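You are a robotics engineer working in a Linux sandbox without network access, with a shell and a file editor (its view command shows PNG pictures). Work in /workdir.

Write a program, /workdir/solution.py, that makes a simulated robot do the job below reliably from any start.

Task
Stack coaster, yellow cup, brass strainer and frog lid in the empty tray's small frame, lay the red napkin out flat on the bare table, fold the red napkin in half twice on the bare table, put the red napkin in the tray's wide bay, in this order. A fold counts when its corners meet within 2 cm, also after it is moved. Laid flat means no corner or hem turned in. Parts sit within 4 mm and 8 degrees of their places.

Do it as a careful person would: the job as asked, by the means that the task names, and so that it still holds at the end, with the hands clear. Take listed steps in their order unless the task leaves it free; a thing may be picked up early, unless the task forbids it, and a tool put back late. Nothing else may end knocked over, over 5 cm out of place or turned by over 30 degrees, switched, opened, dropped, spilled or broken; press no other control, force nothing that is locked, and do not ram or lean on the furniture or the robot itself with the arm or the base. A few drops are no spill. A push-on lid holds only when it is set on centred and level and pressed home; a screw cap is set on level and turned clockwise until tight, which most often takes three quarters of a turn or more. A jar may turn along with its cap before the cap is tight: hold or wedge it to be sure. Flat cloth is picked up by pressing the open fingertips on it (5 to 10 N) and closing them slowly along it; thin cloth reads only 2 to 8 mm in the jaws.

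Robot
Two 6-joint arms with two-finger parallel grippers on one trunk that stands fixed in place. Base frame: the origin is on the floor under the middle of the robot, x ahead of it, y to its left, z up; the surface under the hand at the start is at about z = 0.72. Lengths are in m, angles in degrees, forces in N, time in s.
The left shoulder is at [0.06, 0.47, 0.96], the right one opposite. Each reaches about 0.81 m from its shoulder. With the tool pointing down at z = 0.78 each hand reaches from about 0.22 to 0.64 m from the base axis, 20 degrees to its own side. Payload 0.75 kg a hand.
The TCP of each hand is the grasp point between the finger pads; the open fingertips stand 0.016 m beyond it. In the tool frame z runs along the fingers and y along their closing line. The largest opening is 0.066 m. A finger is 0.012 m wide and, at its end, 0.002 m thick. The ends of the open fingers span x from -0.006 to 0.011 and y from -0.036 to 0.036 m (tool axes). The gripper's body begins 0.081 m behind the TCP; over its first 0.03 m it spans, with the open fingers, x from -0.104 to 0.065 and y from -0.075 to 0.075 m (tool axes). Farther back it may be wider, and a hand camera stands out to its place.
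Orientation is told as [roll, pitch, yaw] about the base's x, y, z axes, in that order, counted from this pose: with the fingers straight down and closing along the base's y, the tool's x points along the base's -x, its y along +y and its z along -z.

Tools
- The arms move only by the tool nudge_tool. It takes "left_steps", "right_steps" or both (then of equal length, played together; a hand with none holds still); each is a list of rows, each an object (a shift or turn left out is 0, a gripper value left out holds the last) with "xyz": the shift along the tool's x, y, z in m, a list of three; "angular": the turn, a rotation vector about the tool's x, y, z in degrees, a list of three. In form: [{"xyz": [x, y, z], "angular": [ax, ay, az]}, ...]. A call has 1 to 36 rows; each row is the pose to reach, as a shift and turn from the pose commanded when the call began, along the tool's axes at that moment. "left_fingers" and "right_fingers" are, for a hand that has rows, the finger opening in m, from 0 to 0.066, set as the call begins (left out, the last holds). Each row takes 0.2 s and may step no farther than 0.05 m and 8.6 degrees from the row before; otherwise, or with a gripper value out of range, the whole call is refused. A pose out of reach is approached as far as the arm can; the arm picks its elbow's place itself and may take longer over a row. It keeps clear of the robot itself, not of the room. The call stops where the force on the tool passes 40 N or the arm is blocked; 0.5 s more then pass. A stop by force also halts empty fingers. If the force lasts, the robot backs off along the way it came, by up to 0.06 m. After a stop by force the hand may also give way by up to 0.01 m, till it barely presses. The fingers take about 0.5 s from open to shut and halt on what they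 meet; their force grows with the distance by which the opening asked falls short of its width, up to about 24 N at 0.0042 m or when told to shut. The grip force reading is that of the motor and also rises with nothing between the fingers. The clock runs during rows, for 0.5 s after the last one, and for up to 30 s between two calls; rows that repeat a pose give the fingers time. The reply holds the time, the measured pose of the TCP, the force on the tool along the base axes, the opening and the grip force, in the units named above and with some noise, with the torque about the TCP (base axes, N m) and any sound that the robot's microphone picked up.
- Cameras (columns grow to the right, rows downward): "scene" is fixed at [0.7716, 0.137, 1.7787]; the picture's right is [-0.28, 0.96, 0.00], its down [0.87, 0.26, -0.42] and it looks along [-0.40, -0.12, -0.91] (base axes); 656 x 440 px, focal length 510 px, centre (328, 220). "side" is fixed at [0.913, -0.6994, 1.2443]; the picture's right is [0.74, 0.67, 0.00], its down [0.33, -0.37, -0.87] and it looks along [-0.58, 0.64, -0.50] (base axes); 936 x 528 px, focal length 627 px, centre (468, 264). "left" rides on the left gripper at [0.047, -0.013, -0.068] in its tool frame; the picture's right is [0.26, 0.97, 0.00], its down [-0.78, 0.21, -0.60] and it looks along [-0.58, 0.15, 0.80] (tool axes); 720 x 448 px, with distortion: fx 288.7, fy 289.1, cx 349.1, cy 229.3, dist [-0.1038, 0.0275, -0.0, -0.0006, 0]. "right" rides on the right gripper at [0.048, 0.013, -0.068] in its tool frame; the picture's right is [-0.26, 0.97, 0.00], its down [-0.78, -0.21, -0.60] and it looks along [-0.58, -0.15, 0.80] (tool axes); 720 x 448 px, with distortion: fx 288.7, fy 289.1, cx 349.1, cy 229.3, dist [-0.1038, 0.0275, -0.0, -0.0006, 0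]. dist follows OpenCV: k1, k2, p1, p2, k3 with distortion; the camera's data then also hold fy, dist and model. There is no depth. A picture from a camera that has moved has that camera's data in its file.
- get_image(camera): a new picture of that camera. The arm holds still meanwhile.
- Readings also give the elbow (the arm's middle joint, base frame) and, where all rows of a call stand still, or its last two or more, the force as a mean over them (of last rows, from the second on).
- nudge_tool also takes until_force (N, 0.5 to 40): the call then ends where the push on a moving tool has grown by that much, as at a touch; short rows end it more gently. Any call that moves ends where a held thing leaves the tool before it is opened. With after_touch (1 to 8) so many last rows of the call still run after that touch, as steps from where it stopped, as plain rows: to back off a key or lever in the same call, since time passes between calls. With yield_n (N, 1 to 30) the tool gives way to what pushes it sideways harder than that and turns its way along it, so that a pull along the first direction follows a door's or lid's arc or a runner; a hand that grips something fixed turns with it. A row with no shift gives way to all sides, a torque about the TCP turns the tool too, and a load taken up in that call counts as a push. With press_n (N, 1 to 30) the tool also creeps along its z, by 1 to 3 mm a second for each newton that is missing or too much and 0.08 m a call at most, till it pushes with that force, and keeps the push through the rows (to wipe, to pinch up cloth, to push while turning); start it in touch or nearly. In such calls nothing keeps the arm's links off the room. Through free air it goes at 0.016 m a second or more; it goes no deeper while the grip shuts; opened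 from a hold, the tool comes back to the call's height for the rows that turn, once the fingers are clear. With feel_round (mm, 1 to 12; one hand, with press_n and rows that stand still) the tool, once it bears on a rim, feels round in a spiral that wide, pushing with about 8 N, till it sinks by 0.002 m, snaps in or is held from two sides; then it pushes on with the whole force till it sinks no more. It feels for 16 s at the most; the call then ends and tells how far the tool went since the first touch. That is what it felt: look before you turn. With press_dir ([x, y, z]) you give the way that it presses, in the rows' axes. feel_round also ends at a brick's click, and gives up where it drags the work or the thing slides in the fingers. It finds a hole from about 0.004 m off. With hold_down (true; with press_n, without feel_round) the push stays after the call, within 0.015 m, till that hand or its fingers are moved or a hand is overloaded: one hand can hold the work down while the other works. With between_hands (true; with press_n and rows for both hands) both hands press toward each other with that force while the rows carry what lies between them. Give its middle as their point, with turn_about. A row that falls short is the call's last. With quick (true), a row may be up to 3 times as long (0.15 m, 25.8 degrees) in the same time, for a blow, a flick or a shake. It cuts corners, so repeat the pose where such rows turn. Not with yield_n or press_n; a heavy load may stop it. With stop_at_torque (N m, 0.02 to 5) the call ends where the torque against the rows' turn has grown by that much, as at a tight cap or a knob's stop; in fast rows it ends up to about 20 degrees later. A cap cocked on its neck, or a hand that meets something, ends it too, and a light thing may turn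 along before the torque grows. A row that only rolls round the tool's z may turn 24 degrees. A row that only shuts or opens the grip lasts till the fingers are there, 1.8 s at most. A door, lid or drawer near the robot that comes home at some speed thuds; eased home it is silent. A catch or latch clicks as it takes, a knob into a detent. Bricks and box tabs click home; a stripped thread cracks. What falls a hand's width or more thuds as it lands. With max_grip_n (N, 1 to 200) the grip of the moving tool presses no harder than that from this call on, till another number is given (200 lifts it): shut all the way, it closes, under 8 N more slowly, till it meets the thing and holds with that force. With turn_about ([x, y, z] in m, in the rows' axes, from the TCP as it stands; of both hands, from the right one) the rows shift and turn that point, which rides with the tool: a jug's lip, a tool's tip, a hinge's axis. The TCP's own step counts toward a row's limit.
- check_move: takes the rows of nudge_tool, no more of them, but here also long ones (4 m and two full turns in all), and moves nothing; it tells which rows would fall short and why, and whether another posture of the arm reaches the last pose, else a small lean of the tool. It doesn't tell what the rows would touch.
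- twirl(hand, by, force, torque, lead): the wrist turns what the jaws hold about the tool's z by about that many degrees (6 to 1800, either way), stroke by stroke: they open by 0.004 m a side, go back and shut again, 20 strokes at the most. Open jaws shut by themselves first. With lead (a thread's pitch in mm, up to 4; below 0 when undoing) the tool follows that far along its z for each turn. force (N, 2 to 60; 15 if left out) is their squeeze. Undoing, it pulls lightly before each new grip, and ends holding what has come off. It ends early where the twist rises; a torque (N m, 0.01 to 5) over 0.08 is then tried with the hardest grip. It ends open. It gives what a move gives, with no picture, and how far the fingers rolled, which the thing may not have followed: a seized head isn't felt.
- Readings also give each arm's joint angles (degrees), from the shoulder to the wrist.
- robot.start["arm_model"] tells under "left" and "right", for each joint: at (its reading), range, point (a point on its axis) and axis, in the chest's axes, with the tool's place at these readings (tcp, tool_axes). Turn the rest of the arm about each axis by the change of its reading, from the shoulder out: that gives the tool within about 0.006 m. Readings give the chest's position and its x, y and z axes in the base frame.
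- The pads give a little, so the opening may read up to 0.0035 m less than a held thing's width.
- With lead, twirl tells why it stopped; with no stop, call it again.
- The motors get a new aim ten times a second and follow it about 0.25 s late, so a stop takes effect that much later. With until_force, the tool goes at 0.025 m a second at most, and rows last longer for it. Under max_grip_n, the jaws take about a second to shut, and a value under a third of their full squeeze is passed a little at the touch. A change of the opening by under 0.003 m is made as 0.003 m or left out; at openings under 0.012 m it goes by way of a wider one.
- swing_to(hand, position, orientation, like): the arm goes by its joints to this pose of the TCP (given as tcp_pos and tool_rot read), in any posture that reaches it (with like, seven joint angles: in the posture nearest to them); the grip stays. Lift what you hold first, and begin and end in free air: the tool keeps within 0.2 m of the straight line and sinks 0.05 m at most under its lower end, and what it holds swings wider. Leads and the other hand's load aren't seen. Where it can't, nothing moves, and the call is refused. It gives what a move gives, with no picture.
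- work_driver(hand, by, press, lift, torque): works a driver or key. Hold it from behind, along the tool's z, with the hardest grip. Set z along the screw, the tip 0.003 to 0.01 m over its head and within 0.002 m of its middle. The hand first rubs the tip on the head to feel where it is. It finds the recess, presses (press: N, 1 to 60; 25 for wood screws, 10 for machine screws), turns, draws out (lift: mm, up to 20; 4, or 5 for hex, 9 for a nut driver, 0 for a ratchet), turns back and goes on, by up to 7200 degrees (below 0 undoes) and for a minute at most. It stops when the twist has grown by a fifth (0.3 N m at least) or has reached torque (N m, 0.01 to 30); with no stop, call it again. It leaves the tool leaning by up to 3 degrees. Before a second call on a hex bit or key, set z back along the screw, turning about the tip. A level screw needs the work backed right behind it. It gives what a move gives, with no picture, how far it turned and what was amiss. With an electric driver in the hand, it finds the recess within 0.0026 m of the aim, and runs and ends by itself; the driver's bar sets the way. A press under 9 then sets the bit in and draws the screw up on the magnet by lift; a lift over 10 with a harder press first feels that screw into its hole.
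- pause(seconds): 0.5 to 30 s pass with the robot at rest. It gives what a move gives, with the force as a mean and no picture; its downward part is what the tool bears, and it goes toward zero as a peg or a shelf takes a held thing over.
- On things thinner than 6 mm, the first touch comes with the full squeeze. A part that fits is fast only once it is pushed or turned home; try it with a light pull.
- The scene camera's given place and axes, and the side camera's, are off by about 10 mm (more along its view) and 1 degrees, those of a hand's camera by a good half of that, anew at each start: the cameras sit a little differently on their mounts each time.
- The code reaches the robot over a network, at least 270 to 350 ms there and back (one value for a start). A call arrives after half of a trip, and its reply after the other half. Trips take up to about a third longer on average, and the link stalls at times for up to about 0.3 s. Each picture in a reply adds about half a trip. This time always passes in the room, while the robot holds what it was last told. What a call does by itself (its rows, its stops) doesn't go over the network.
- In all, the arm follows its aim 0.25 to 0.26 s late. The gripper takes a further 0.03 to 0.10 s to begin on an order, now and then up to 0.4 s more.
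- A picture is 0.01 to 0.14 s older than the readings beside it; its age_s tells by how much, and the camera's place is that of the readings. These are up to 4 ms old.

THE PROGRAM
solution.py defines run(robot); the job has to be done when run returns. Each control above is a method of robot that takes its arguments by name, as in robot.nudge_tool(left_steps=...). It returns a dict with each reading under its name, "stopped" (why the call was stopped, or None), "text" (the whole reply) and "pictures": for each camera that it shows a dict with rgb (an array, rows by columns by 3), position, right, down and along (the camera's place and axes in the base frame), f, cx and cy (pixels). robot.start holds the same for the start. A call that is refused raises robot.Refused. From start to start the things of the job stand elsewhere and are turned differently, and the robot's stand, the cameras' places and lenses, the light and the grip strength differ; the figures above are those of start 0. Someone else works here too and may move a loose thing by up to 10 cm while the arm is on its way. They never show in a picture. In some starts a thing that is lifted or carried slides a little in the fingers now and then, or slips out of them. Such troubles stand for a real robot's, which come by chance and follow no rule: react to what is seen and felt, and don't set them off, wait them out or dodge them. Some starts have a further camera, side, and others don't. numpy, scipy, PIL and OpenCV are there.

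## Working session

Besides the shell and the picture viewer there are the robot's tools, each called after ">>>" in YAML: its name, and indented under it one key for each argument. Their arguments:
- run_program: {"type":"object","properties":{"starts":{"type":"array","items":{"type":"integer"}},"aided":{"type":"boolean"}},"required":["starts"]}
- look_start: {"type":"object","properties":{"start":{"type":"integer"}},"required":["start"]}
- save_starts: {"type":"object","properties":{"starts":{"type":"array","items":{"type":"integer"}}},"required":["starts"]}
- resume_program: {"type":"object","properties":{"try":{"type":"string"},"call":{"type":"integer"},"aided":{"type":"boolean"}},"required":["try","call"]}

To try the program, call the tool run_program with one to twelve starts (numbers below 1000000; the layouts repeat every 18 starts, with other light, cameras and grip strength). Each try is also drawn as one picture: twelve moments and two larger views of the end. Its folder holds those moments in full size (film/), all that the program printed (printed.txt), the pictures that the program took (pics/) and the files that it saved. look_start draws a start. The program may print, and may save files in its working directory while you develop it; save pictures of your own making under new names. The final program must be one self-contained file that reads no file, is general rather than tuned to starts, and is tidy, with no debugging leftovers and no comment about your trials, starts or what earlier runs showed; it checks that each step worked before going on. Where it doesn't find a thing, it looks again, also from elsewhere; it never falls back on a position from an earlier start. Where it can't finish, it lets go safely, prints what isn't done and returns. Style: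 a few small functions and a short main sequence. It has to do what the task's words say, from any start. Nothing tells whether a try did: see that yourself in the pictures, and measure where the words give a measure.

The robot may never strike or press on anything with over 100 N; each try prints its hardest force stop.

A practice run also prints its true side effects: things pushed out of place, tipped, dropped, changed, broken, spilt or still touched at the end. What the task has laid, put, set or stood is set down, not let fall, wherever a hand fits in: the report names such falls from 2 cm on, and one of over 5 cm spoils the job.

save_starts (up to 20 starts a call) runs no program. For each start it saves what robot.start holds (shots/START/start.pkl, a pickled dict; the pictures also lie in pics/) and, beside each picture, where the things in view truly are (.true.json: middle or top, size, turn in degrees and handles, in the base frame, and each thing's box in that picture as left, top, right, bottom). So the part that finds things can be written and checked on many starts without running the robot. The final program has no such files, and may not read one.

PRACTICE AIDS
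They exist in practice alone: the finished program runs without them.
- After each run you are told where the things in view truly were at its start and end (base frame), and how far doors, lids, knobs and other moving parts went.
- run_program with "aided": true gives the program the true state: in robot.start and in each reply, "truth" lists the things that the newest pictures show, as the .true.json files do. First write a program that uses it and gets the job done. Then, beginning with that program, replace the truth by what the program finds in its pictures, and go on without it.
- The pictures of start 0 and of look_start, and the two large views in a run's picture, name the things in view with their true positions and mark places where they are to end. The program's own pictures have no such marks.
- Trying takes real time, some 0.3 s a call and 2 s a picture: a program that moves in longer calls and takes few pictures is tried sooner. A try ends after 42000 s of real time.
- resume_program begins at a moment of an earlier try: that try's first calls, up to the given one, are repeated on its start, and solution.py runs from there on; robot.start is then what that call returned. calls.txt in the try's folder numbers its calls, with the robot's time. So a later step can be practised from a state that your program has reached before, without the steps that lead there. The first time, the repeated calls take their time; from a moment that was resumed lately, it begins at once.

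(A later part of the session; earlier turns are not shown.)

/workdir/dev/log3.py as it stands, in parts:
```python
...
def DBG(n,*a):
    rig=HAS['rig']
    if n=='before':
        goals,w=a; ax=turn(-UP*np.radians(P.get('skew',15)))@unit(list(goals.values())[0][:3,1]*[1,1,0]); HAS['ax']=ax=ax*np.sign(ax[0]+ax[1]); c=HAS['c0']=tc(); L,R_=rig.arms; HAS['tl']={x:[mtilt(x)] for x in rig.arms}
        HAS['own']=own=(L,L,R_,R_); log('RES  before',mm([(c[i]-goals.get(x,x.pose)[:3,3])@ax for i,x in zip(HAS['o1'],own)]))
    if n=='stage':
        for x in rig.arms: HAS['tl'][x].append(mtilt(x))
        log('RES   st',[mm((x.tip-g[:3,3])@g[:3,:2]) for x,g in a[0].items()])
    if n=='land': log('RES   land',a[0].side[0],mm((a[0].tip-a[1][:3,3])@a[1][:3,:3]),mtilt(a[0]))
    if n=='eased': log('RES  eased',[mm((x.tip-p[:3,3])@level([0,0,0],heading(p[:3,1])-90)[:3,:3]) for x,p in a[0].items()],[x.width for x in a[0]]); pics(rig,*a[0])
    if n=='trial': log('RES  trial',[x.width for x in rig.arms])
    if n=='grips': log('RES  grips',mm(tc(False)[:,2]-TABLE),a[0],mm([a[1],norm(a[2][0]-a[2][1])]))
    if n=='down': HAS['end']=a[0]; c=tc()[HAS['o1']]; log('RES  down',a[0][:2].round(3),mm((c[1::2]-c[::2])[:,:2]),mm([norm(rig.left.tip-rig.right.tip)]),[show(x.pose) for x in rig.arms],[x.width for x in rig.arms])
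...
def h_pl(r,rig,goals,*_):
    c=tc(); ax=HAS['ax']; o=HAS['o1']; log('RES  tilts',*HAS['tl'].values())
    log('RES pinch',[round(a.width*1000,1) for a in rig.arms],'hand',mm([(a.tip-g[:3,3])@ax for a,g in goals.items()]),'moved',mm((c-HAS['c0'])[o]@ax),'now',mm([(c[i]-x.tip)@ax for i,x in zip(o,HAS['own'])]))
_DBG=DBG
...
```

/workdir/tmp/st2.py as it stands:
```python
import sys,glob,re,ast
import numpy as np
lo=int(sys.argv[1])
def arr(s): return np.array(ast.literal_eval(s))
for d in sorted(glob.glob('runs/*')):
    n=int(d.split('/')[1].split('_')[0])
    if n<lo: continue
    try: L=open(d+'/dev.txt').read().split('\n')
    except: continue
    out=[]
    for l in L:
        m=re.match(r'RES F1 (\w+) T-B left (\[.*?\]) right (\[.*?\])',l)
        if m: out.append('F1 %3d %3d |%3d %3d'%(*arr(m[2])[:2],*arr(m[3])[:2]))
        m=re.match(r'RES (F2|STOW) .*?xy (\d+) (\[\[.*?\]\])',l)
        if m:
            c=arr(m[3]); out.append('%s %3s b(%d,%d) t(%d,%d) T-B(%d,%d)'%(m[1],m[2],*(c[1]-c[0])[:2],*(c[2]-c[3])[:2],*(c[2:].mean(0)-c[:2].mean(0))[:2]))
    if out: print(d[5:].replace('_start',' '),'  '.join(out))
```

>>> run_program:
  starts: [409,410,411,413,414,415,416,417,418,419,420,421]
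  aided: true

```text
start 409: the program ran to its end; ended at 675 s after 386 calls; force stops 0; side effects: none; picture: runs/251_start409/film.png
truly, at the start (base frame, m): wooden coaster middle [0.427, 0.164, 0.728], turned 154.0 degrees; yellow guest cup middle [0.625, 0.213, 0.745], turned 80.0 degrees; brass strainer middle [0.518, 0.205, 0.736], turned 169.0 degrees; frog lid middle [0.614, 0.353, 0.737], turned -107.0 degrees; red napkin middle [0.493, -0.187, 0.738], its own corners [[0.414, -0.117, 0.749], [0.416, -0.255, 0.748], [0.574, -0.259, 0.725], [0.563, -0.109, 0.73]], 31% lying open; bare table top [0.493, 0.14, 0.72], turned -90.0 degrees; tray's wide bay top [0.385, 0.464, 0.726], turned -90.0 degrees; guest tray middle [0.385, 0.42, 0.728], turned -90.0 degrees; spare wooden slat middle [0.692, 0.485, 0.886], turned -90.0 degrees; bamboo dish middle [0.496, -0.188, 0.731], turned -87.0 degrees; white tea cup middle [0.702, 0.558, 0.872], turned 145.0 degrees; purple-banded tea cup middle [0.665, 0.635, 0.876], turned 171.0 degrees; two-frog rock figurine middle [0.781, 0.522, 0.823], turned -90.0 degrees; white-rimmed tasting cup middle [0.795, 0.253, 0.754], turned -160.0 degrees
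truly, at the end (base frame, m): wooden coaster middle [0.385, 0.326, 0.734], turned -90.0 degrees; yellow guest cup middle [0.386, 0.327, 0.765], turned 40.0 degrees; brass strainer middle [0.385, 0.326, 0.784], turned 172.0 degrees; frog lid middle [0.385, 0.327, 0.811], turned -71.0 degrees; red napkin middle [0.393, 0.466, 0.731], its own corners [[0.461, 0.539, 0.731], [0.459, 0.535, 0.729], [0.456, 0.521, 0.73], [0.459, 0.531, 0.73]], 26% lying open; bare table top [0.493, 0.14, 0.72], turned -90.0 degrees; tray's wide bay top [0.385, 0.464, 0.726], turned -90.0 degrees; guest tray middle [0.385, 0.42, 0.728], turned -90.0 degrees; bamboo dish middle [0.496, -0.188, 0.731], turned -87.0 degrees
truly, parts that move: tea scale tare button slides from 0 (shut) to 2 (open) mm: -0 at the start, -0 to -0 on the way, -0 at the end

start 410: the program ran to its end; ended at 711 s after 397 calls; force stops 0; side effects: none; picture: runs/251_start410/film.png
truly, at the start (base frame, m): wooden coaster middle [0.545, 0.385, 0.728], turned -138.0 degrees; yellow guest cup middle [0.568, 0.152, 0.745], turned 175.0 degrees; brass strainer middle [0.452, 0.167, 0.736], turned -127.0 degrees; frog lid middle [0.362, 0.115, 0.737], turned -78.0 degrees; red napkin middle [0.384, -0.202, 0.738], its own corners [[0.315, -0.122, 0.749], [0.299, -0.259, 0.748], [0.456, -0.283, 0.725], [0.464, -0.133, 0.73]], 31% lying open; bare table top [0.493, 0.14, 0.72], turned -90.0 degrees; tray's wide bay top [0.385, 0.464, 0.726], turned -90.0 degrees; bamboo dish middle [0.387, -0.203, 0.731], turned -94.0 degrees; guest tray middle [0.385, 0.42, 0.728], turned -90.0 degrees; spare wooden slat middle [0.692, 0.485, 0.886], turned -90.0 degrees; white tea cup middle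 [0.702, 0.558, 0.872], turned 145.0 degrees
truly, at the end (base frame, m): wooden coaster middle [0.385, 0.326, 0.734], turned -89.0 degrees; yellow guest cup middle [0.384, 0.325, 0.765], turned -144.0 degrees; brass strainer middle [0.383, 0.324, 0.784], turned -113.0 degrees; frog lid middle [0.384, 0.324, 0.811], turned -36.0 degrees; red napkin middle [0.391, 0.463, 0.73], its own corners [[0.46, 0.53, 0.728], [0.462, 0.522, 0.727], [0.451, 0.53, 0.733], [0.453, 0.536, 0.728]], 27% lying open; bare table top [0.493, 0.14, 0.72], turned -90.0 degrees; tray's wide bay top [0.385, 0.464, 0.726], turned -90.0 degrees; bamboo dish middle [0.387, -0.203, 0.731], turned -94.0 degrees; guest tray middle [0.385, 0.42, 0.728], turned -90.0 degrees
truly, parts that move: tea scale tare button slides from 0 (shut) to 2 (open) mm: -0 at the start, -0 to -0 on the way, -0 at the end

start 411: the program ran to its end; ended at 822 s after 464 calls; force stops 0; side effects: none; picture: runs/251_start411/film.png
truly, at the start (base frame, m): wooden coaster middle [0.642, 0.343, 0.728], turned 5.0 degrees; yellow guest cup middle [0.613, 0.081, 0.745], turned -7.0 degrees; brass strainer middle [0.471, 0.174, 0.736], turned 147.0 degrees; frog lid middle [0.515, 0.046, 0.737], turned 133.0 degrees; red napkin middle [0.484, -0.222, 0.738], its own corners [[0.421, -0.137, 0.749], [0.394, -0.272, 0.748], [0.549, -0.308, 0.725], [0.568, -0.159, 0.73]], 31% lying open; bare table top [0.543, 0.09, 0.72], turned -90.0 degrees; tray's wide bay top [0.435, 0.414, 0.726], turned -90.0 degrees; bamboo dish middle [0.486, -0.223, 0.731], turned -99.0 degrees; guest tray middle [0.435, 0.37, 0.728], turned -90.0 degrees
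truly, at the end (base frame, m): wooden coaster middle [0.435, 0.277, 0.734], turned 91.0 degrees; yellow guest cup middle [0.436, 0.276, 0.765], turned -42.0 degrees; brass strainer middle [0.435, 0.277, 0.784], turned 150.0 degrees; frog lid middle [0.435, 0.276, 0.811], turned -153.0 degrees; red napkin middle [0.438, 0.42, 0.731], its own corners [[0.52, 0.461, 0.728], [0.498, 0.474, 0.73], [0.522, 0.429, 0.74], [0.529, 0.46, 0.739]], 29% lying open; bare table top [0.543, 0.09, 0.72], turned -90.0 degrees; tray's wide bay top [0.435, 0.414, 0.726], turned -90.0 degrees; guest tray middle [0.435, 0.37, 0.728], turned -90.0 degrees; bamboo dish middle [0.486, -0.223, 0.731], turned -99.0 degrees
truly, parts that move: tea scale tare button slides from 0 (shut) to 2 (open) mm: -0 at the start, -0 to -0 on the way, -0 at the end

start 413: the program ran to its end; ended at 738 s after 416 calls; force stops 1, the hardest at 47 N; side effects: none; picture: runs/251_start413/film.png
truly, at the start (base frame, m): wooden coaster middle [0.534, 0.303, 0.728], turned 107.0 degrees; yellow guest cup middle [0.534, 0.176, 0.745], turned 163.0 degrees; brass strainer middle [0.458, 0.067, 0.736], turned 55.0 degrees; frog lid middle [0.287, 0.162, 0.737], turned -83.0 degrees; red napkin middle [0.323, -0.311, 0.738], its own corners [[0.264, -0.223, 0.749], [0.231, -0.357, 0.748], [0.383, -0.4, 0.725], [0.41, -0.252, 0.73]], 31% lying open; bare table top [0.443, 0.09, 0.72], turned -90.0 degrees; tray's wide bay top [0.335, 0.414, 0.726], turned -90.0 degrees; spare wooden slat middle [0.642, 0.435, 0.886], turned -90.0 degrees; guest tray middle [0.335, 0.37, 0.728], turned -90.0 degrees; white tea cup middle [0.652, 0.508, 0.872], turned 145.0 degrees; bamboo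 dish middle [0.325, -0.312, 0.731], turned -102.0 degrees; white-rimmed tasting cup middle [0.745, 0.203, 0.754], turned -160.0 degrees; purple-banded tea cup middle [0.615, 0.585, 0.876], turned 171.0 degrees; two-frog rock figurine middle [0.731, 0.473, 0.823], turned -90.0 degrees; wide white-rimmed tea cup middle [0.71, 0.532, 0.838], turned -176.0 degrees; frog tomato figurine middle [0.725, 0.546, 0.873], turned -143.0 degrees
truly, at the end (base frame, m): wooden coaster middle [0.334, 0.272, 0.734], turned 90.0 degrees; yellow guest cup middle [0.335, 0.271, 0.765], turned 158.0 degrees; brass strainer middle [0.334, 0.271, 0.784], turned 68.0 degrees; frog lid middle [0.335, 0.27, 0.811], turned -4.0 degrees; red napkin middle [0.34, 0.417, 0.733], its own corners [[0.408, 0.489, 0.728], [0.409, 0.475, 0.727], [0.409, 0.467, 0.748], [0.409, 0.476, 0.734]], 25% lying open; bare table top [0.443, 0.09, 0.72], turned -90.0 degrees; tray's wide bay top [0.335, 0.41, 0.726], turned -90.0 degrees; bamboo dish middle [0.326, -0.312, 0.731], turned -102.0 degrees; guest tray middle [0.335, 0.366, 0.728], turned -90.0 degrees
truly, parts that move: tea scale tare button slides from 0 (shut) to 2 (open) mm: -0 at the start, -0 to -0 on the way, -0 at the end

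start 414: the program ran to its end; ended at 905 s after 541 calls; force stops 0; side effects: none; picture: runs/251_start414/film.png
truly, at the start (base frame, m): wooden coaster middle [0.597, 0.286, 0.728], turned 164.0 degrees; yellow guest cup middle [0.587, 0.156, 0.745], turned 103.0 degrees; brass strainer middle [0.428, 0.124, 0.736], turned 94.0 degrees; frog lid middle [0.366, 0.035, 0.737], turned -45.0 degrees; red napkin middle [0.399, -0.296, 0.738], its own corners [[0.318, -0.228, 0.749], [0.323, -0.365, 0.748], [0.481, -0.365, 0.725], [0.466, -0.215, 0.73]], 31% lying open; bare table top [0.493, 0.04, 0.72], turned -90.0 degrees; tray's wide bay top [0.385, 0.364, 0.726], turned -90.0 degrees; bamboo dish middle [0.401, -0.297, 0.731], turned -86.0 degrees; guest tray middle [0.385, 0.32, 0.728], turned -90.0 degrees; spare wooden slat middle [0.692, 0.385, 0.886], turned -90.0 degrees; box lid middle [0.62, -0.53, 0.806], turned -85.0 degrees; white-rimmed tasting cup middle [0.795, 0.153, 0.754], turned -160.0 degrees
truly, at the end (base frame, m): wooden coaster middle [0.385, 0.225, 0.734], turned -90.0 degrees; yellow guest cup middle [0.384, 0.225, 0.765], turned 50.0 degrees; brass strainer middle [0.384, 0.226, 0.784], turned 99.0 degrees; frog lid middle [0.383, 0.225, 0.811], turned -1.0 degrees; red napkin middle [0.421, 0.005, 0.725], its own corners [[0.549, 0.145, 0.725], [0.292, 0.138, 0.722], [0.313, -0.138, 0.721], [0.527, -0.127, 0.725]], 85% lying open; bare table top [0.493, 0.04, 0.72], turned -90.0 degrees; tray's wide bay top [0.385, 0.364, 0.726], turned -90.0 degrees; guest tray middle [0.385, 0.32, 0.728], turned -90.0 degrees; bamboo dish middle [0.402, -0.297, 0.731], turned -86.0 degrees
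truly, parts that move: tea scale tare button slides from 0 (shut) to 2 (open) mm: -0 at the start, -0 to -0 on the way, -0 at the end

start 415: the program ran to its end; ended at 668 s after 358 calls; force stops 0; side effects: none; picture: runs/251_start415/film.png
truly, at the start (base frame, m): wooden coaster middle [0.575, 0.3, 0.728], turned -81.0 degrees; yellow guest cup middle [0.564, 0.192, 0.745], turned -87.0 degrees; brass strainer middle [0.48, 0.098, 0.736], turned -136.0 degrees; frog lid middle [0.374, 0.106, 0.737], turned -177.0 degrees; red napkin middle [0.407, -0.265, 0.738], its own corners [[0.317, -0.209, 0.749], [0.343, -0.345, 0.748], [0.499, -0.321, 0.725], [0.462, -0.175, 0.73]], 31% lying open; bare table top [0.493, 0.04, 0.72], turned -90.0 degrees; tray's wide bay top [0.385, 0.364, 0.726], turned -90.0 degrees; guest tray middle [0.385, 0.32, 0.728], turned -90.0 degrees; bamboo dish middle [0.41, -0.265, 0.731], turned -77.0 degrees; spare wooden slat middle [0.692, 0.385, 0.886], turned -90.0 degrees; white tea cup middle [0.702, 0.458, 0.872], turned 145.0 degrees; purple-banded tea cup middle [0.665, 0.535, 0.876], turned 171.0 degrees; two-frog rock figurine middle [0.781, 0.422, 0.823], turned -90.0 degrees; frog tomato figurine middle [0.775, 0.496, 0.873], turned -143.0 degrees; rose-glazed tea cup middle [0.73, 0.536, 0.837], turned -135.0 degrees; white-rimmed tasting cup middle [0.795, 0.153, 0.754], turned -160.0 degrees
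truly, at the end (base frame, m): wooden coaster middle [0.384, 0.225, 0.734], turned 88.0 degrees; yellow guest cup middle [0.385, 0.224, 0.765], turned -95.0 degrees; brass strainer middle [0.385, 0.223, 0.784], turned -131.0 degrees; frog lid middle [0.386, 0.224, 0.811], turned -134.0 degrees; red napkin middle [0.389, 0.376, 0.731], its own corners [[0.474, 0.424, 0.728], [0.473, 0.418, 0.728], [0.468, 0.415, 0.735], [0.471, 0.423, 0.729]], 26% lying open; bare table top [0.493, 0.04, 0.72], turned -90.0 degrees; tray's wide bay top [0.385, 0.364, 0.726], turned -90.0 degrees; guest tray middle [0.385, 0.32, 0.728], turned -90.0 degrees; bamboo dish middle [0.41, -0.265, 0.731], turned -77.0 degrees
truly, parts that move: tea scale tare button slides from 0 (shut) to 2 (open) mm: -0 at the start, -0 to -0 on the way, -0 at the end

start 416: the program ran to its end; ended at 655 s after 362 calls; force stops 0; side effects: none; picture: runs/251_start416/film.png
truly, at the start (base frame, m): wooden coaster middle [0.743, 0.305, 0.728], turned 52.0 degrees; yellow guest cup middle [0.667, 0.168, 0.745], turned 3.0 degrees; brass strainer middle [0.491, 0.064, 0.736], turned -88.0 degrees; frog lid middle [0.484, 0.175, 0.737], turned -159.0 degrees; red napkin middle [0.527, -0.272, 0.738], its own corners [[0.443, -0.208, 0.749], [0.455, -0.345, 0.748], [0.613, -0.337, 0.725], [0.591, -0.188, 0.73]], 31% lying open; bare table top [0.593, 0.09, 0.72], turned -90.0 degrees; tray's wide bay top [0.485, 0.414, 0.726], turned -90.0 degrees; bamboo dish middle [0.53, -0.273, 0.731], turned -83.0 degrees
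truly, at the end (base frame, m): wooden coaster middle [0.486, 0.276, 0.734], turned 90.0 degrees; yellow guest cup middle [0.485, 0.276, 0.765], turned -31.0 degrees; brass strainer middle [0.485, 0.276, 0.784], turned -69.0 degrees; frog lid middle [0.485, 0.275, 0.811], turned 163.0 degrees; red napkin middle [0.49, 0.407, 0.734], its own corners [[0.558, 0.465, 0.73], [0.556, 0.462, 0.727], [0.571, 0.439, 0.733], [0.574, 0.449, 0.728]], 24% lying open; bare table top [0.593, 0.09, 0.72], turned -90.0 degrees; tray's wide bay top [0.485, 0.413, 0.726], turned -90.0 degrees; guest tray middle [0.485, 0.369, 0.728], turned -90.0 degrees

start 417: the program ran to its end; ended at 758 s after 407 calls; force stops 0; side effects: none; picture: runs/251_start417/film.png
truly, at the start (base frame, m): wooden coaster middle [0.629, 0.334, 0.728], turned -34.0 degrees; yellow guest cup middle [0.627, 0.224, 0.745], turned -83.0 degrees; brass strainer middle [0.566, 0.04, 0.736], turned 46.0 degrees; frog lid middle [0.452, 0.105, 0.737], turned -124.0 degrees; red napkin middle [0.468, -0.21, 0.738], its own corners [[0.384, -0.147, 0.749], [0.396, -0.284, 0.748], [0.555, -0.275, 0.725], [0.531, -0.126, 0.73]], 31% lying open; bare table top [0.543, 0.09, 0.72], turned -90.0 degrees; tray's wide bay top [0.435, 0.414, 0.726], turned -90.0 degrees; bamboo dish middle [0.471, -0.211, 0.731], turned -82.0 degrees; purple-banded tea cup middle [0.715, 0.585, 0.876], turned 171.0 degrees; guest tray middle [0.435, 0.37, 0.728], turned -90.0 degrees
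truly, at the end (base frame, m): wooden coaster middle [0.434, 0.277, 0.734], turned 90.0 degrees; yellow guest cup middle [0.435, 0.276, 0.765], turned -115.0 degrees; brass strainer middle [0.435, 0.276, 0.784], turned -7.0 degrees; frog lid middle [0.434, 0.275, 0.811], turned -88.0 degrees; red napkin middle [0.444, 0.412, 0.731], its own corners [[0.506, 0.482, 0.728], [0.506, 0.473, 0.727], [0.498, 0.478, 0.746], [0.508, 0.49, 0.736]], 27% lying open; bare table top [0.543, 0.09, 0.72], turned -90.0 degrees; tray's wide bay top [0.435, 0.414, 0.726], turned -90.0 degrees; guest tray middle [0.435, 0.37, 0.728], turned -90.0 degrees; bamboo dish middle [0.471, -0.211, 0.731], turned -82.0 degrees

start 418: the program ran to its end; ended at 700 s after 371 calls; force stops 0; side effects: none; picture: runs/251_start418/film.png
truly, at the start (base frame, m): wooden coaster middle [0.579, 0.25, 0.728], turned 118.0 degrees; yellow guest cup middle [0.596, 0.135, 0.745], turned -98.0 degrees; brass strainer middle [0.511, 0.093, 0.736], turned 33.0 degrees; frog lid middle [0.367, -0.012, 0.737], turned 26.0 degrees; red napkin middle [0.424, -0.329, 0.738], its own corners [[0.364, -0.242, 0.749], [0.333, -0.376, 0.748], [0.486, -0.417, 0.725], [0.511, -0.268, 0.73]], 31% lying open; bare table top [0.493, 0.04, 0.72], turned -90.0 degrees; tray's wide bay top [0.385, 0.364, 0.726], turned -90.0 degrees; bamboo dish middle [0.427, -0.33, 0.731], turned -101.0 degrees; purple-banded tea cup middle [0.665, 0.535, 0.876], turned 171.0 degrees; wood-grain tea cup middle [0.711, 0.613, 0.87], turned 170.0 degrees; koi mug middle [0.752, 0.574, 0.896], turned 145.0 degrees
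truly, at the end (base frame, m): wooden coaster middle [0.386, 0.225, 0.734], turned 90.0 degrees; yellow guest cup middle [0.385, 0.224, 0.765], turned -83.0 degrees; brass strainer middle [0.385, 0.225, 0.784], turned 36.0 degrees; frog lid middle [0.385, 0.224, 0.811], turned 56.0 degrees; red napkin middle [0.399, 0.365, 0.73], its own corners [[0.47, 0.431, 0.727], [0.47, 0.425, 0.727], [0.467, 0.422, 0.735], [0.47, 0.432, 0.728]], 27% lying open; bare table top [0.493, 0.04, 0.72], turned -90.0 degrees; tray's wide bay top [0.385, 0.364, 0.726], turned -90.0 degrees; guest tray middle [0.385, 0.32, 0.728], turned -90.0 degrees; bamboo dish middle [0.427, -0.33, 0.731], turned -101.0 degrees
truly, parts that move: tea scale tare button slides from 0 (shut) to 2 (open) mm: -0 at the start, -0 to -0 on the way, -0 at the end

start 419: the program ran to its end; ended at 701 s after 376 calls; force stops 0; side effects: none; picture: runs/251_start419/film.png
truly, at the start (base frame, m): wooden coaster middle [0.535, 0.364, 0.728], turned 6.0 degrees; yellow guest cup middle [0.655, 0.22, 0.745], turned 102.0 degrees; brass strainer middle [0.438, 0.171, 0.736], turned 28.0 degrees; frog lid middle [0.332, 0.219, 0.737], turned -62.0 degrees; red napkin middle [0.416, -0.261, 0.738], its own corners [[0.35, -0.178, 0.749], [0.328, -0.314, 0.748], [0.483, -0.345, 0.725], [0.498, -0.195, 0.73]], 31% lying open; bare table top [0.493, 0.14, 0.72], turned -90.0 degrees; tray's wide bay top [0.385, 0.464, 0.726], turned -90.0 degrees; guest tray middle [0.385, 0.42, 0.728], turned -90.0 degrees; bamboo dish middle [0.419, -0.262, 0.731], turned -97.0 degrees; spare wooden slat middle [0.692, 0.485, 0.886], turned -90.0 degrees; white tea cup middle [0.702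, 0.558, 0.872], turned 145.0 degrees; purple-banded tea cup middle [0.665, 0.635, 0.876], turned 171.0 degrees
truly, at the end (base frame, m): wooden coaster middle [0.386, 0.323, 0.734], turned 90.0 degrees; yellow guest cup middle [0.387, 0.323, 0.765], turned 48.0 degrees; brass strainer middle [0.387, 0.323, 0.784], turned 44.0 degrees; frog lid middle [0.386, 0.324, 0.811], turned -31.0 degrees; red napkin middle [0.39, 0.477, 0.734], its own corners [[0.467, 0.532, 0.729], [0.458, 0.533, 0.727], [0.456, 0.534, 0.731], [0.451, 0.536, 0.729]], 25% lying open; bare table top [0.493, 0.14, 0.72], turned -90.0 degrees; tray's wide bay top [0.385, 0.462, 0.726], turned -90.0 degrees; bamboo dish middle [0.419, -0.262, 0.731], turned -97.0 degrees; guest tray middle [0.385, 0.418, 0.728], turned -90.0 degrees
truly, parts that move: tea scale tare button slides from 0 (shut) to 2 (open) mm: -0 at the start, -0 to -0 on the way, -0 at the end

start 420: the program ran to its end; ended at 793 s after 442 calls; force stops 0; side effects: none; picture: runs/251_start420/film.png
truly, at the start (base frame, m): wooden coaster middle [0.521, 0.301, 0.728], turned -104.0 degrees; yellow guest cup middle [0.517, 0.064, 0.745], turned 151.0 degrees; brass strainer middle [0.365, 0.107, 0.736], turned -150.0 degrees; frog lid middle [0.296, 0.016, 0.737], turned 139.0 degrees; red napkin middle [0.418, -0.284, 0.738], its own corners [[0.331, -0.224, 0.749], [0.35, -0.361, 0.748], [0.507, -0.345, 0.725], [0.477, -0.197, 0.73]], 31% lying open; bare table top [0.443, 0.04, 0.72], turned -90.0 degrees; tray's wide bay top [0.335, 0.364, 0.726], turned -90.0 degrees; bamboo dish middle [0.421, -0.285, 0.731], turned -80.0 degrees; guest tray middle [0.335, 0.32, 0.728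], turned -90.0 degrees; spare wooden slat middle [0.641, 0.385, 0.886], turned -90.0 degrees
truly, at the end (base frame, m): wooden coaster middle [0.334, 0.225, 0.734], turned -90.0 degrees; yellow guest cup middle [0.334, 0.225, 0.765], turned 120.0 degrees; brass strainer middle [0.335, 0.225, 0.784], turned -155.0 degrees; frog lid middle [0.335, 0.224, 0.811], turned -172.0 degrees; red napkin middle [0.345, 0.361, 0.738], its own corners [[0.358, 0.436, 0.737], [0.388, 0.429, 0.732], [0.44, 0.382, 0.739], [0.415, 0.411, 0.731]], 27% lying open; bare table top [0.443, 0.04, 0.72], turned -90.0 degrees; tray's wide bay top [0.335, 0.362, 0.726], turned -90.0 degrees; guest tray middle [0.335, 0.318, 0.728], turned -90.0 degrees; bamboo dish middle [0.421, -0.285, 0.731], turned -80.0 degrees
truly, parts that move: tea scale tare button slides from 0 (shut) to 2 (open) mm: -0 at the start, -0 to -0 on the way, -0 at the end

start 421: the program ran to its end; ended at 1558 s after 901 calls; force stops 0; side effects: none; picture: runs/251_start421/film.png
truly, at the start (base frame, m): wooden coaster middle [0.594, 0.277, 0.728], turned -64.0 degrees; yellow guest cup middle [0.617, 0.149, 0.745], turned 167.0 degrees; brass strainer middle [0.501, 0.061, 0.736], turned 85.0 degrees; frog lid middle [0.324, 0.02, 0.737], turned 76.0 degrees; red napkin middle [0.499, -0.266, 0.738], its own corners [[0.482, -0.162, 0.749], [0.396, -0.269, 0.748], [0.516, -0.373, 0.725], [0.603, -0.249, 0.73]], 31% lying open; bare table top [0.493, 0.04, 0.72], turned -90.0 degrees; tray's wide bay top [0.385, 0.364, 0.726], turned -90.0 degrees; bamboo dish middle [0.5, -0.269, 0.731], turned -127.0 degrees; guest tray middle [0.385, 0.32, 0.728], turned -90.0 degrees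; spare wooden slat middle [0.691, 0.385, 0.886], turned -90.0 degrees; white tea cup middle [0.702, 0.458, 0.872], turned 145.0 degrees
truly, at the end (base frame, m): wooden coaster middle [0.386, 0.228, 0.734], turned 90.0 degrees; yellow guest cup middle [0.383, 0.231, 0.767], turned 108.0 degrees; brass strainer middle [0.385, 0.228, 0.786], turned 87.0 degrees; frog lid middle [0.388, 0.226, 0.813], turned 128.0 degrees; red napkin middle [0.409, -0.074, 0.728], its own corners [[0.51, -0.023, 0.723], [0.475, 0.007, 0.725], [0.448, -0.002, 0.725], [0.421, -0.043, 0.722]], 28% lying open; bare table top [0.493, 0.04, 0.72], turned -90.0 degrees; tray's wide bay top [0.385, 0.366, 0.726], turned -90.0 degrees; guest tray middle [0.385, 0.322, 0.728], turned -90.0 degrees; bamboo dish middle [0.5, -0.269, 0.731], turned -127.0 degrees
truly, parts that move: tea scale tare button slides from 0 (shut) to 2 (open) mm: -0 at the start, -0 to -0 on the way, -0 at the end
```

```bash
cd /workdir; cp -r src bak/src_251; for d in runs/251_*; do echo -n "${d:14} "; grep "RES P\|RES pinch\|RES  hang\|RES F1\|RES  before\|Trouble\|RES Error" $d/dev.txt | sed -e 's/RES P.*skew.: \([0-9]*\).*/S\1 /; s/RES  before/bef/; s/RES pinch//; s/hand.*moved/mv/; s/ now .*/ | /; s/RES  hang.* z / z/; s/RES F1.*T-B/F1/' | tr -d '\n,' | cut -c1-520; echo; done; python3 tmp/st2.py 251; tail -n 3 runs/251_*/printed.txt | grep -v "^$"
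```

```text
409 S22 bef [105 375 -125 134] [65.5 1.6] mv [0 3 10 -22] | bef [-138 135 -115 112] [1.6 1.6] mv [20 -20 -2 5] |  z[23 25 36 39] [236]F1 left [3 6 5] right [10 3 5]

410 S12 bef [113 382 -133 139] [66.0 1.6] mv [-3 3 14 -15] | bef [-135 140 -121 119] [1.8 1.6] mv [17 -16 0 4] |  z[27 28 25 28] [253]F1 left [3 9 1] right [12 7 10]

411 S12 bef [161 423 -132 135] [66.0 1.8] mv [-1 2 14 -14] | bef [-127 138 -119 119] [0.0 1.8] mv [8 1 0 0] | bef [-121 137 -119 119] [1.8 1.8] mv [18 -2 -2 0] |  z[45 26 36 30] [251]F1 left [27 -4 -9] right [14 -11 3]

413 S12 bef [104 373 -129 141] [66.0 0.0] mv [-1 0 8 1] | bef [104 373 -127 137] [66.0 0.0] mv [0 0 7 0] | bef [104 373 -126 132] [66.0 1.7] mv [-1 1 8 -8] | bef [-134 138 -116 123] [1.7 1.7] mv [21 -13 0 3] |  z[22 22 31 33] [233]F1 left [6 8 3] right [7 8 12]

414 S12 bef [108 373 -129 133] [65.5 1.7] mv [-6 5 13 -32] | bef [-133 142 -118 99] [0.0 1.7] mv [1 0 0 0] | bef [-132 141 -119 98] [0.0 1.7] mv [5 2 0 0] | bef [-129 141 -119 97] [0.0 1.7] mv [6 1 0 0] | bef [-125 140 -120 97] [0.0 1.7] mv [6 0 1 0] | bef [130 389 -126 100] [66.1 2.0] mv [-2 5 15 -7] | bef [-126 140 -113 90] [0.0 2.0] mv [3 5 0 2] | bef [-128 140 -114 90] [0.0 2.0] mv [2 2 0 0] | bef [-128 140 -115 89] [0.0 2.0] mv [5 1 0 0] | bef [-124 140 -115 89] [0.0 2.0] mv [4 1 -1 0] | bef [130 405 -126 81] [66.

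415 S22 bef [104 371 -132 137] [66.1 1.7] mv [-1 3 10 -24] | bef [-132 139 -121 113] [1.7 1.7] mv [18 -17 0 5] |  z[31 33 30 27] [246]F1 left [4 3 4] right [13 7 13]

416 S22 bef [197 466 -133 140] [65.9 1.9] mv [-1 3 13 -29] | bef [-140 134 -120 108] [1.9 1.9] mv [33 -12 -2 6] |  z[32 32 40 38] [228]F1 left [8 1 8] right [12 -1 11]

417 S12 bef [161 425 -134 139] [65.8 0.0] mv [-2 2 8 -11] | bef [159 427 -130 125] [65.8 1.7] mv [-1 1 12 -2] | bef [-131 138 -120 119] [1.7 1.7] mv [14 -15 -1 4] |  z[32 31 38 33] [249]F1 left [7 6 4] right [13 8 10]

418 S22 bef [100 367 -131 141] [65.9 1.7] mv [-1 3 13 -25] | bef [-132 139 -120 112] [2.2 1.7] mv [19 -14 1 5] |  z[34 34 33 30] [253]F1 left [12 -2 5] right [13 3 11]

419 S12 bef [106 378 -133 135] [66.1 1.5] mv [-1 3 9 -25] | bef [-138 139 -124 108] [1.5 1.5] mv [20 -13 0 2] |  z[22 23 34 39] [231]F1 left [8 10 2] right [8 17 10]

420 S22 bef [115 378 -130 137] [65.7 0.0] mv [-3 2 5 -11] | bef [112 380 -128 123] [65.7 1.8] mv [0 2 10 -7] | bef [-138 132 -118 113] [1.8 1.8] mv [32 -38 -1 8] |  z[29 66 34 30] [230]F1 left [-38 24 -14] right [12 24 9]RES Trouble the napkin has come unfolded

421 S22 bef [102 375 -128 140] [65.5 0.0] mv [1 1 1 -6] | bef [103 376 -126 135] [65.5 1.6] mv [1 2 8 -17] | bef [-131 143 -118 116] [0.0 1.6] mv [4 3 1 0] | bef [-130 143 -119 115] [0.0 1.6] mv [6 1 0 0] | bef [-127 141 -119 115] [0.0 1.6] mv [3 3 0 0] | bef [-126 141 -119 114] [0.0 1.6] mv [6 2 -1 0] | bef [130 393 -125 110] [66.1 2.0] mv [-1 7 10 -19] | bef [-128 142 -116 91] [0.0 2.0] mv [5 1 1 0] | bef [-125 141 -115 89] [0.0 2.0] mv [5 2 0 0] | bef [-124 139 -116 89] [1.8 2.0] mv [18 -2 -1 0] |  z[40 30 35 68] [2

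251 409 F1   3   6 | 10   3  F2   8 b(3,6) t(-3,3) T-B(4,3)  STOW  18 b(2,4) t(3,10) T-B(-2,-11)
251 410 F1   3   9 | 12   7  F2  18 b(2,9) t(3,0) T-B(-3,13)  STOW  16 b(-2,8) t(2,6) T-B(-10,7)
251 411 F1  27  -4 | 14 -11  F2  45 b(30,-12) t(1,29) T-B(21,-7)  STOW  51 b(22,-13) t(7,31) T-B(16,-23)
251 413 F1   6   8 |  7   8  F2  11 b(2,11) t(-5,5) T-B(-3,2)  STOW  22 b(-1,14) t(0,9) T-B(0,-10)
251 414 F1 257   7 |214  11
251 415 F1   4   3 | 13   7  F2  10 b(6,5) t(3,0) T-B(4,3)  STOW  10 b(1,6) t(3,8) T-B(-4,-2)
251 416 F1   8   1 | 12  -1  F2  39 b(9,2) t(-4,15) T-B(27,-14)  STOW  29 b(2,3) t(3,10) T-B(15,-19)
251 417 F1   7   6 | 13   8  F2  51 b(9,6) t(-4,51) T-B(4,-5)  STOW  17 b(0,9) t(10,12) T-B(-3,6)
251 418 F1  12  -2 | 13   3  F2  25 b(18,-2) t(-7,13) T-B(11,0)  STOW  10 b(0,7) t(3,11) T-B(-1,-1)
251 419 F1   8  10 |  8  17  F2  20 b(7,12) t(-5,-4) T-B(-7,12)  STOW  16 b(9,-1) t(-5,2) T-B(-9,2)
251 420 F1 -38  24 | 12  24  F2  64 b(-40,14) t(-16,3) T-B(30,-20)  STOW  98 b(-30,7) t(-25,28) T-B(54,-36)
251 421 F1  45 -16 |-23 -30  F2 113 b(34,-31) t(-79,18) T-B(-48,17)  STOW  91 b(35,-30) t(-27,-41) T-B(-58,-14)
==> runs/251_start409/printed.txt <==
==> runs/251_start410/printed.txt <==
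==> runs/251_start411/printed.txt <==
==> runs/251_start413/printed.txt <==
==> runs/251_start414/printed.txt <==
==> runs/251_start415/printed.txt <==
==> runs/251_start416/printed.txt <==
==> runs/251_start417/printed.txt <==
==> runs/251_start418/printed.txt <==
==> runs/251_start419/printed.txt <==
==> runs/251_start420/printed.txt <==
==> runs/251_start421/printed.txt <==
```

```bash
cd /workdir; for s in 414 421; do echo == $s; grep -n "RES  before\|RES pinch\|RES  land\|RES  grips\|RES grips\|RES laid\|RES  laid" runs/251_start$s/dev.txt | cut -c1-260 | head -24; done; for s in 415 418; do echo == $s; grep -n "RES  before\|RES pinch\|RES  land\|RES  grips\|RES grips" runs/251_start$s/dev.txt | cut -c1-260 | head -12; done; grep -n "name=='before'" -A28 solution.py | cut -c1-330; grep -n "^def bear_down" -A32 src/f_cloth.py
```

```text
== 414
518:RES laid [1, 2, 3, 0] [265, 269, 262, 271] [369, 386] [11, 4, 5, 5] (0.92, 0.738)
523:RES  grips [5, 11, 4, 5] [-15  20] [0, 240]
536:RES  before [108, 373, -129, 133]
558:RES pinch [65.5, 1.7] hand [2] moved [-6, 5, 13, -32] now [103, 378, -117, 100]
571:RES  before [-133, 142, -118, 99]
607:RES pinch [0.0, 1.7] hand [-2] moved [1, 0, 0, 0] now [-130, 144, -119, 98]
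620:RES  before [-132, 141, -119, 98]
642:RES pinch [0.0, 1.7] hand [0] moved [5, 2, 0, 0] now [-127, 144, -119, 98]
655:RES  before [-129, 141, -119, 97]
677:RES pinch [0.0, 1.7] hand [-1] moved [6, 1, 0, 0] now [-122, 143, -119, 97]
690:RES  before [-125, 140, -120, 97]
712:RES pinch [0.0, 1.7] hand [0] moved [6, 0, 1, 0] now [-119, 140, -118, 97]
724:RES  grips [5, 3, 1, 5] [-15  15] [0, 249]
737:RES  before [130, 389, -126, 100]
765:RES pinch [66.1, 2.0] hand [2] moved [-2, 5, 15, -7] now [128, 394, -112, 91]
778:RES  before [-126, 140, -113, 90]
808:RES pinch [0.0, 2.0] hand [0] moved [3, 5, 0, 2] now [-123, 145, -114, 90]
821:RES  before [-128, 140, -114, 90]
863:RES pinch [0.0, 2.0] hand [-1] moved [2, 2, 0, 0] now [-124, 143, -115, 89]
876:RES  before [-128, 140, -115, 89]
916:RES pinch [0.0, 2.0] hand [-1] moved [5, 1, 0, 0] now [-122, 142, -115, 89]
929:RES  before [-124, 140, -115, 89]
955:RES pinch [0.0, 2.0] hand [-4] moved [4, 1, -1, 0] now [-117, 144, -116, 89]
967:RES  grips [5, 2, 1, 4] [-15  15] [0, 247]
== 421
878:RES laid [1, 2, 3, 0] [273, 257, 268, 271] [368, 388] [5, 12, 2, 6] (0.92, 0.734)
883:RES  grips [6, 5, 12, 2] [-15  20] [0, 236]
896:RES  before [102, 375, -128, 140]
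920:RES pinch [65.5, 0.0] hand [2] moved [1, 1, 1, -6] now [103, 376, -129, 132]
933:RES  before [103, 376, -126, 135]
955:RES pinch [65.5, 1.6] hand [0] moved [1, 2, 8, -17] now [104, 378, -118, 118]
968:RES  before [-131, 143, -118, 116]
990:RES pinch [0.0, 1.6] hand [-1] moved [4, 3, 1, 0] now [-125, 147, -118, 115]
1003:RES  before [-130, 143, -119, 115]
1025:RES pinch [0.0, 1.6] hand [0] moved [6, 1, 0, 0] now [-123, 144, -119, 115]
1038:RES  before [-127, 141, -119, 115]
1058:RES pinch [0.0, 1.6] hand [1] moved [3, 3, 0, 0] now [-125, 142, -119, 114]
1071:RES  before [-126, 141, -119, 114]
1093:RES pinch [0.0, 1.6] hand [1] moved [6, 2, -1, 0] now [-121, 142, -119, 115]
1105:RES  grips [6, 3, 6, 3] [-15  20] [0, 243]
1118:RES  before [130, 393, -125, 110]
1144:RES pinch [66.1, 2.0] hand [0] moved [-1, 7, 10, -19] now [130, 400, -116, 91]
1157:RES  before [-128, 142, -116, 91]
1177:RES pinch [0.0, 2.0] hand [0] moved [5, 1, 1, 0] now [-123, 143, -116, 90]
1190:RES  before [-125, 141, -115, 89]
1212:RES pinch [0.0, 2.0] hand [-1] moved [5, 2, 0, 0] now [-120, 143, -116, 89]
1225:RES  before [-124, 139, -116, 89]
1245:RES pinch [1.8, 2.0] hand [1] moved [18, -2, -1, 0] now [-106, 136, -118, 89]
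== 415
421:RES  grips [4, 10, 7, 10] [-20  20] [0, 241]
434:RES  before [104, 371, -132, 137]
456:RES pinch [66.1, 1.7] hand [-1] moved [-1, 3, 10, -24] now [103, 375, -120, 114]
469:RES  before [-132, 139, -121, 113]
493:RES pinch [1.7, 1.7] hand [-2] moved [18, -17, 0, 5] now [-113, 124, -122, 118]
== 418
451:RES  grips [6, 11, 7, 4] [-15  20] [0, 242]
464:RES  before [100, 367, -131, 141]
488:RES pinch [65.9, 1.7] hand [2] moved [-1, 3, 13, -25] now [99, 371, -120, 114]
501:RES  before [-132, 139, -120, 112]
519:RES pinch [2.2, 1.7] hand [0] moved [19, -14, 1, 5] now [-113, 126, -120, 115]
159:def bear_down(rig, arm, shift=0 * UP, grip=None, force=8):
160-    """Presses the hand on the table while its fingertips swing along it, about the point where the arm gives."""
161-    swing = np.r_[shift[:2], 0, np.cross(shift, UP) / .28]
162-    rig.send({arm: [arm.row(nudged(arm.sent, swing * share)) for share in (.5, 1, 1)]}, grip, arm.pressing(force))
163-
164-
165-def ease_off(rig, arm):
166-    """Raises a pressed hand until its fingertips just leave the table."""
167-    pressed = arm.pose
168-    for _ in range(8):
169-        if arm.tip[2] < pressed[2, 3] + .0007:
170-            rig.move({arm: shifted(pressed, UP * .0025)})
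171-    DBG('eased', {arm: pressed})
172-
173-
174-def poise(rig, arm, point, yaw, width):
175-    """Brings the fingertips down on the table at a point."""
176-    goal = {arm: cheapest(rig, arm, [(lean, edge_pose(at_height(point, .004), yaw, lean)) for lean in range(0, 46, 5)], width)}
177-    rig.travel(lifted(goal, .03), over=.09, grip=width)
178-    rig.move(goal, speed=0.04, free=False)
179-    rig.press(arm, 3, 3)
180-
181-
182-def stroke_out(rig, place, flap):
183-    """Brushes a corner that is turned up out to its place, presses it down and bends it back a little."""
184-    arm, way = min(rig.arms, key=lambda arm: norm(place - arm.shoulder)), unit(flap)
185-    poise(rig, arm, place - 2 * flap - way * .03, radial(arm, place, heading(way) + 90), .03)
186-    ease_off(rig, arm)
187-    along = at_height(place - way * .034, 0) - at_height(arm.tip, 0)
188-    rig.steer({arm: shifted(arm.pose, along)}, give=LEVEL, speed=0.04, free=False)
189-    DBG('stroked', arm, place)
190-    for grip in (None, .02, .014):
191-        bear_down(rig, arm, grip=grip)
```

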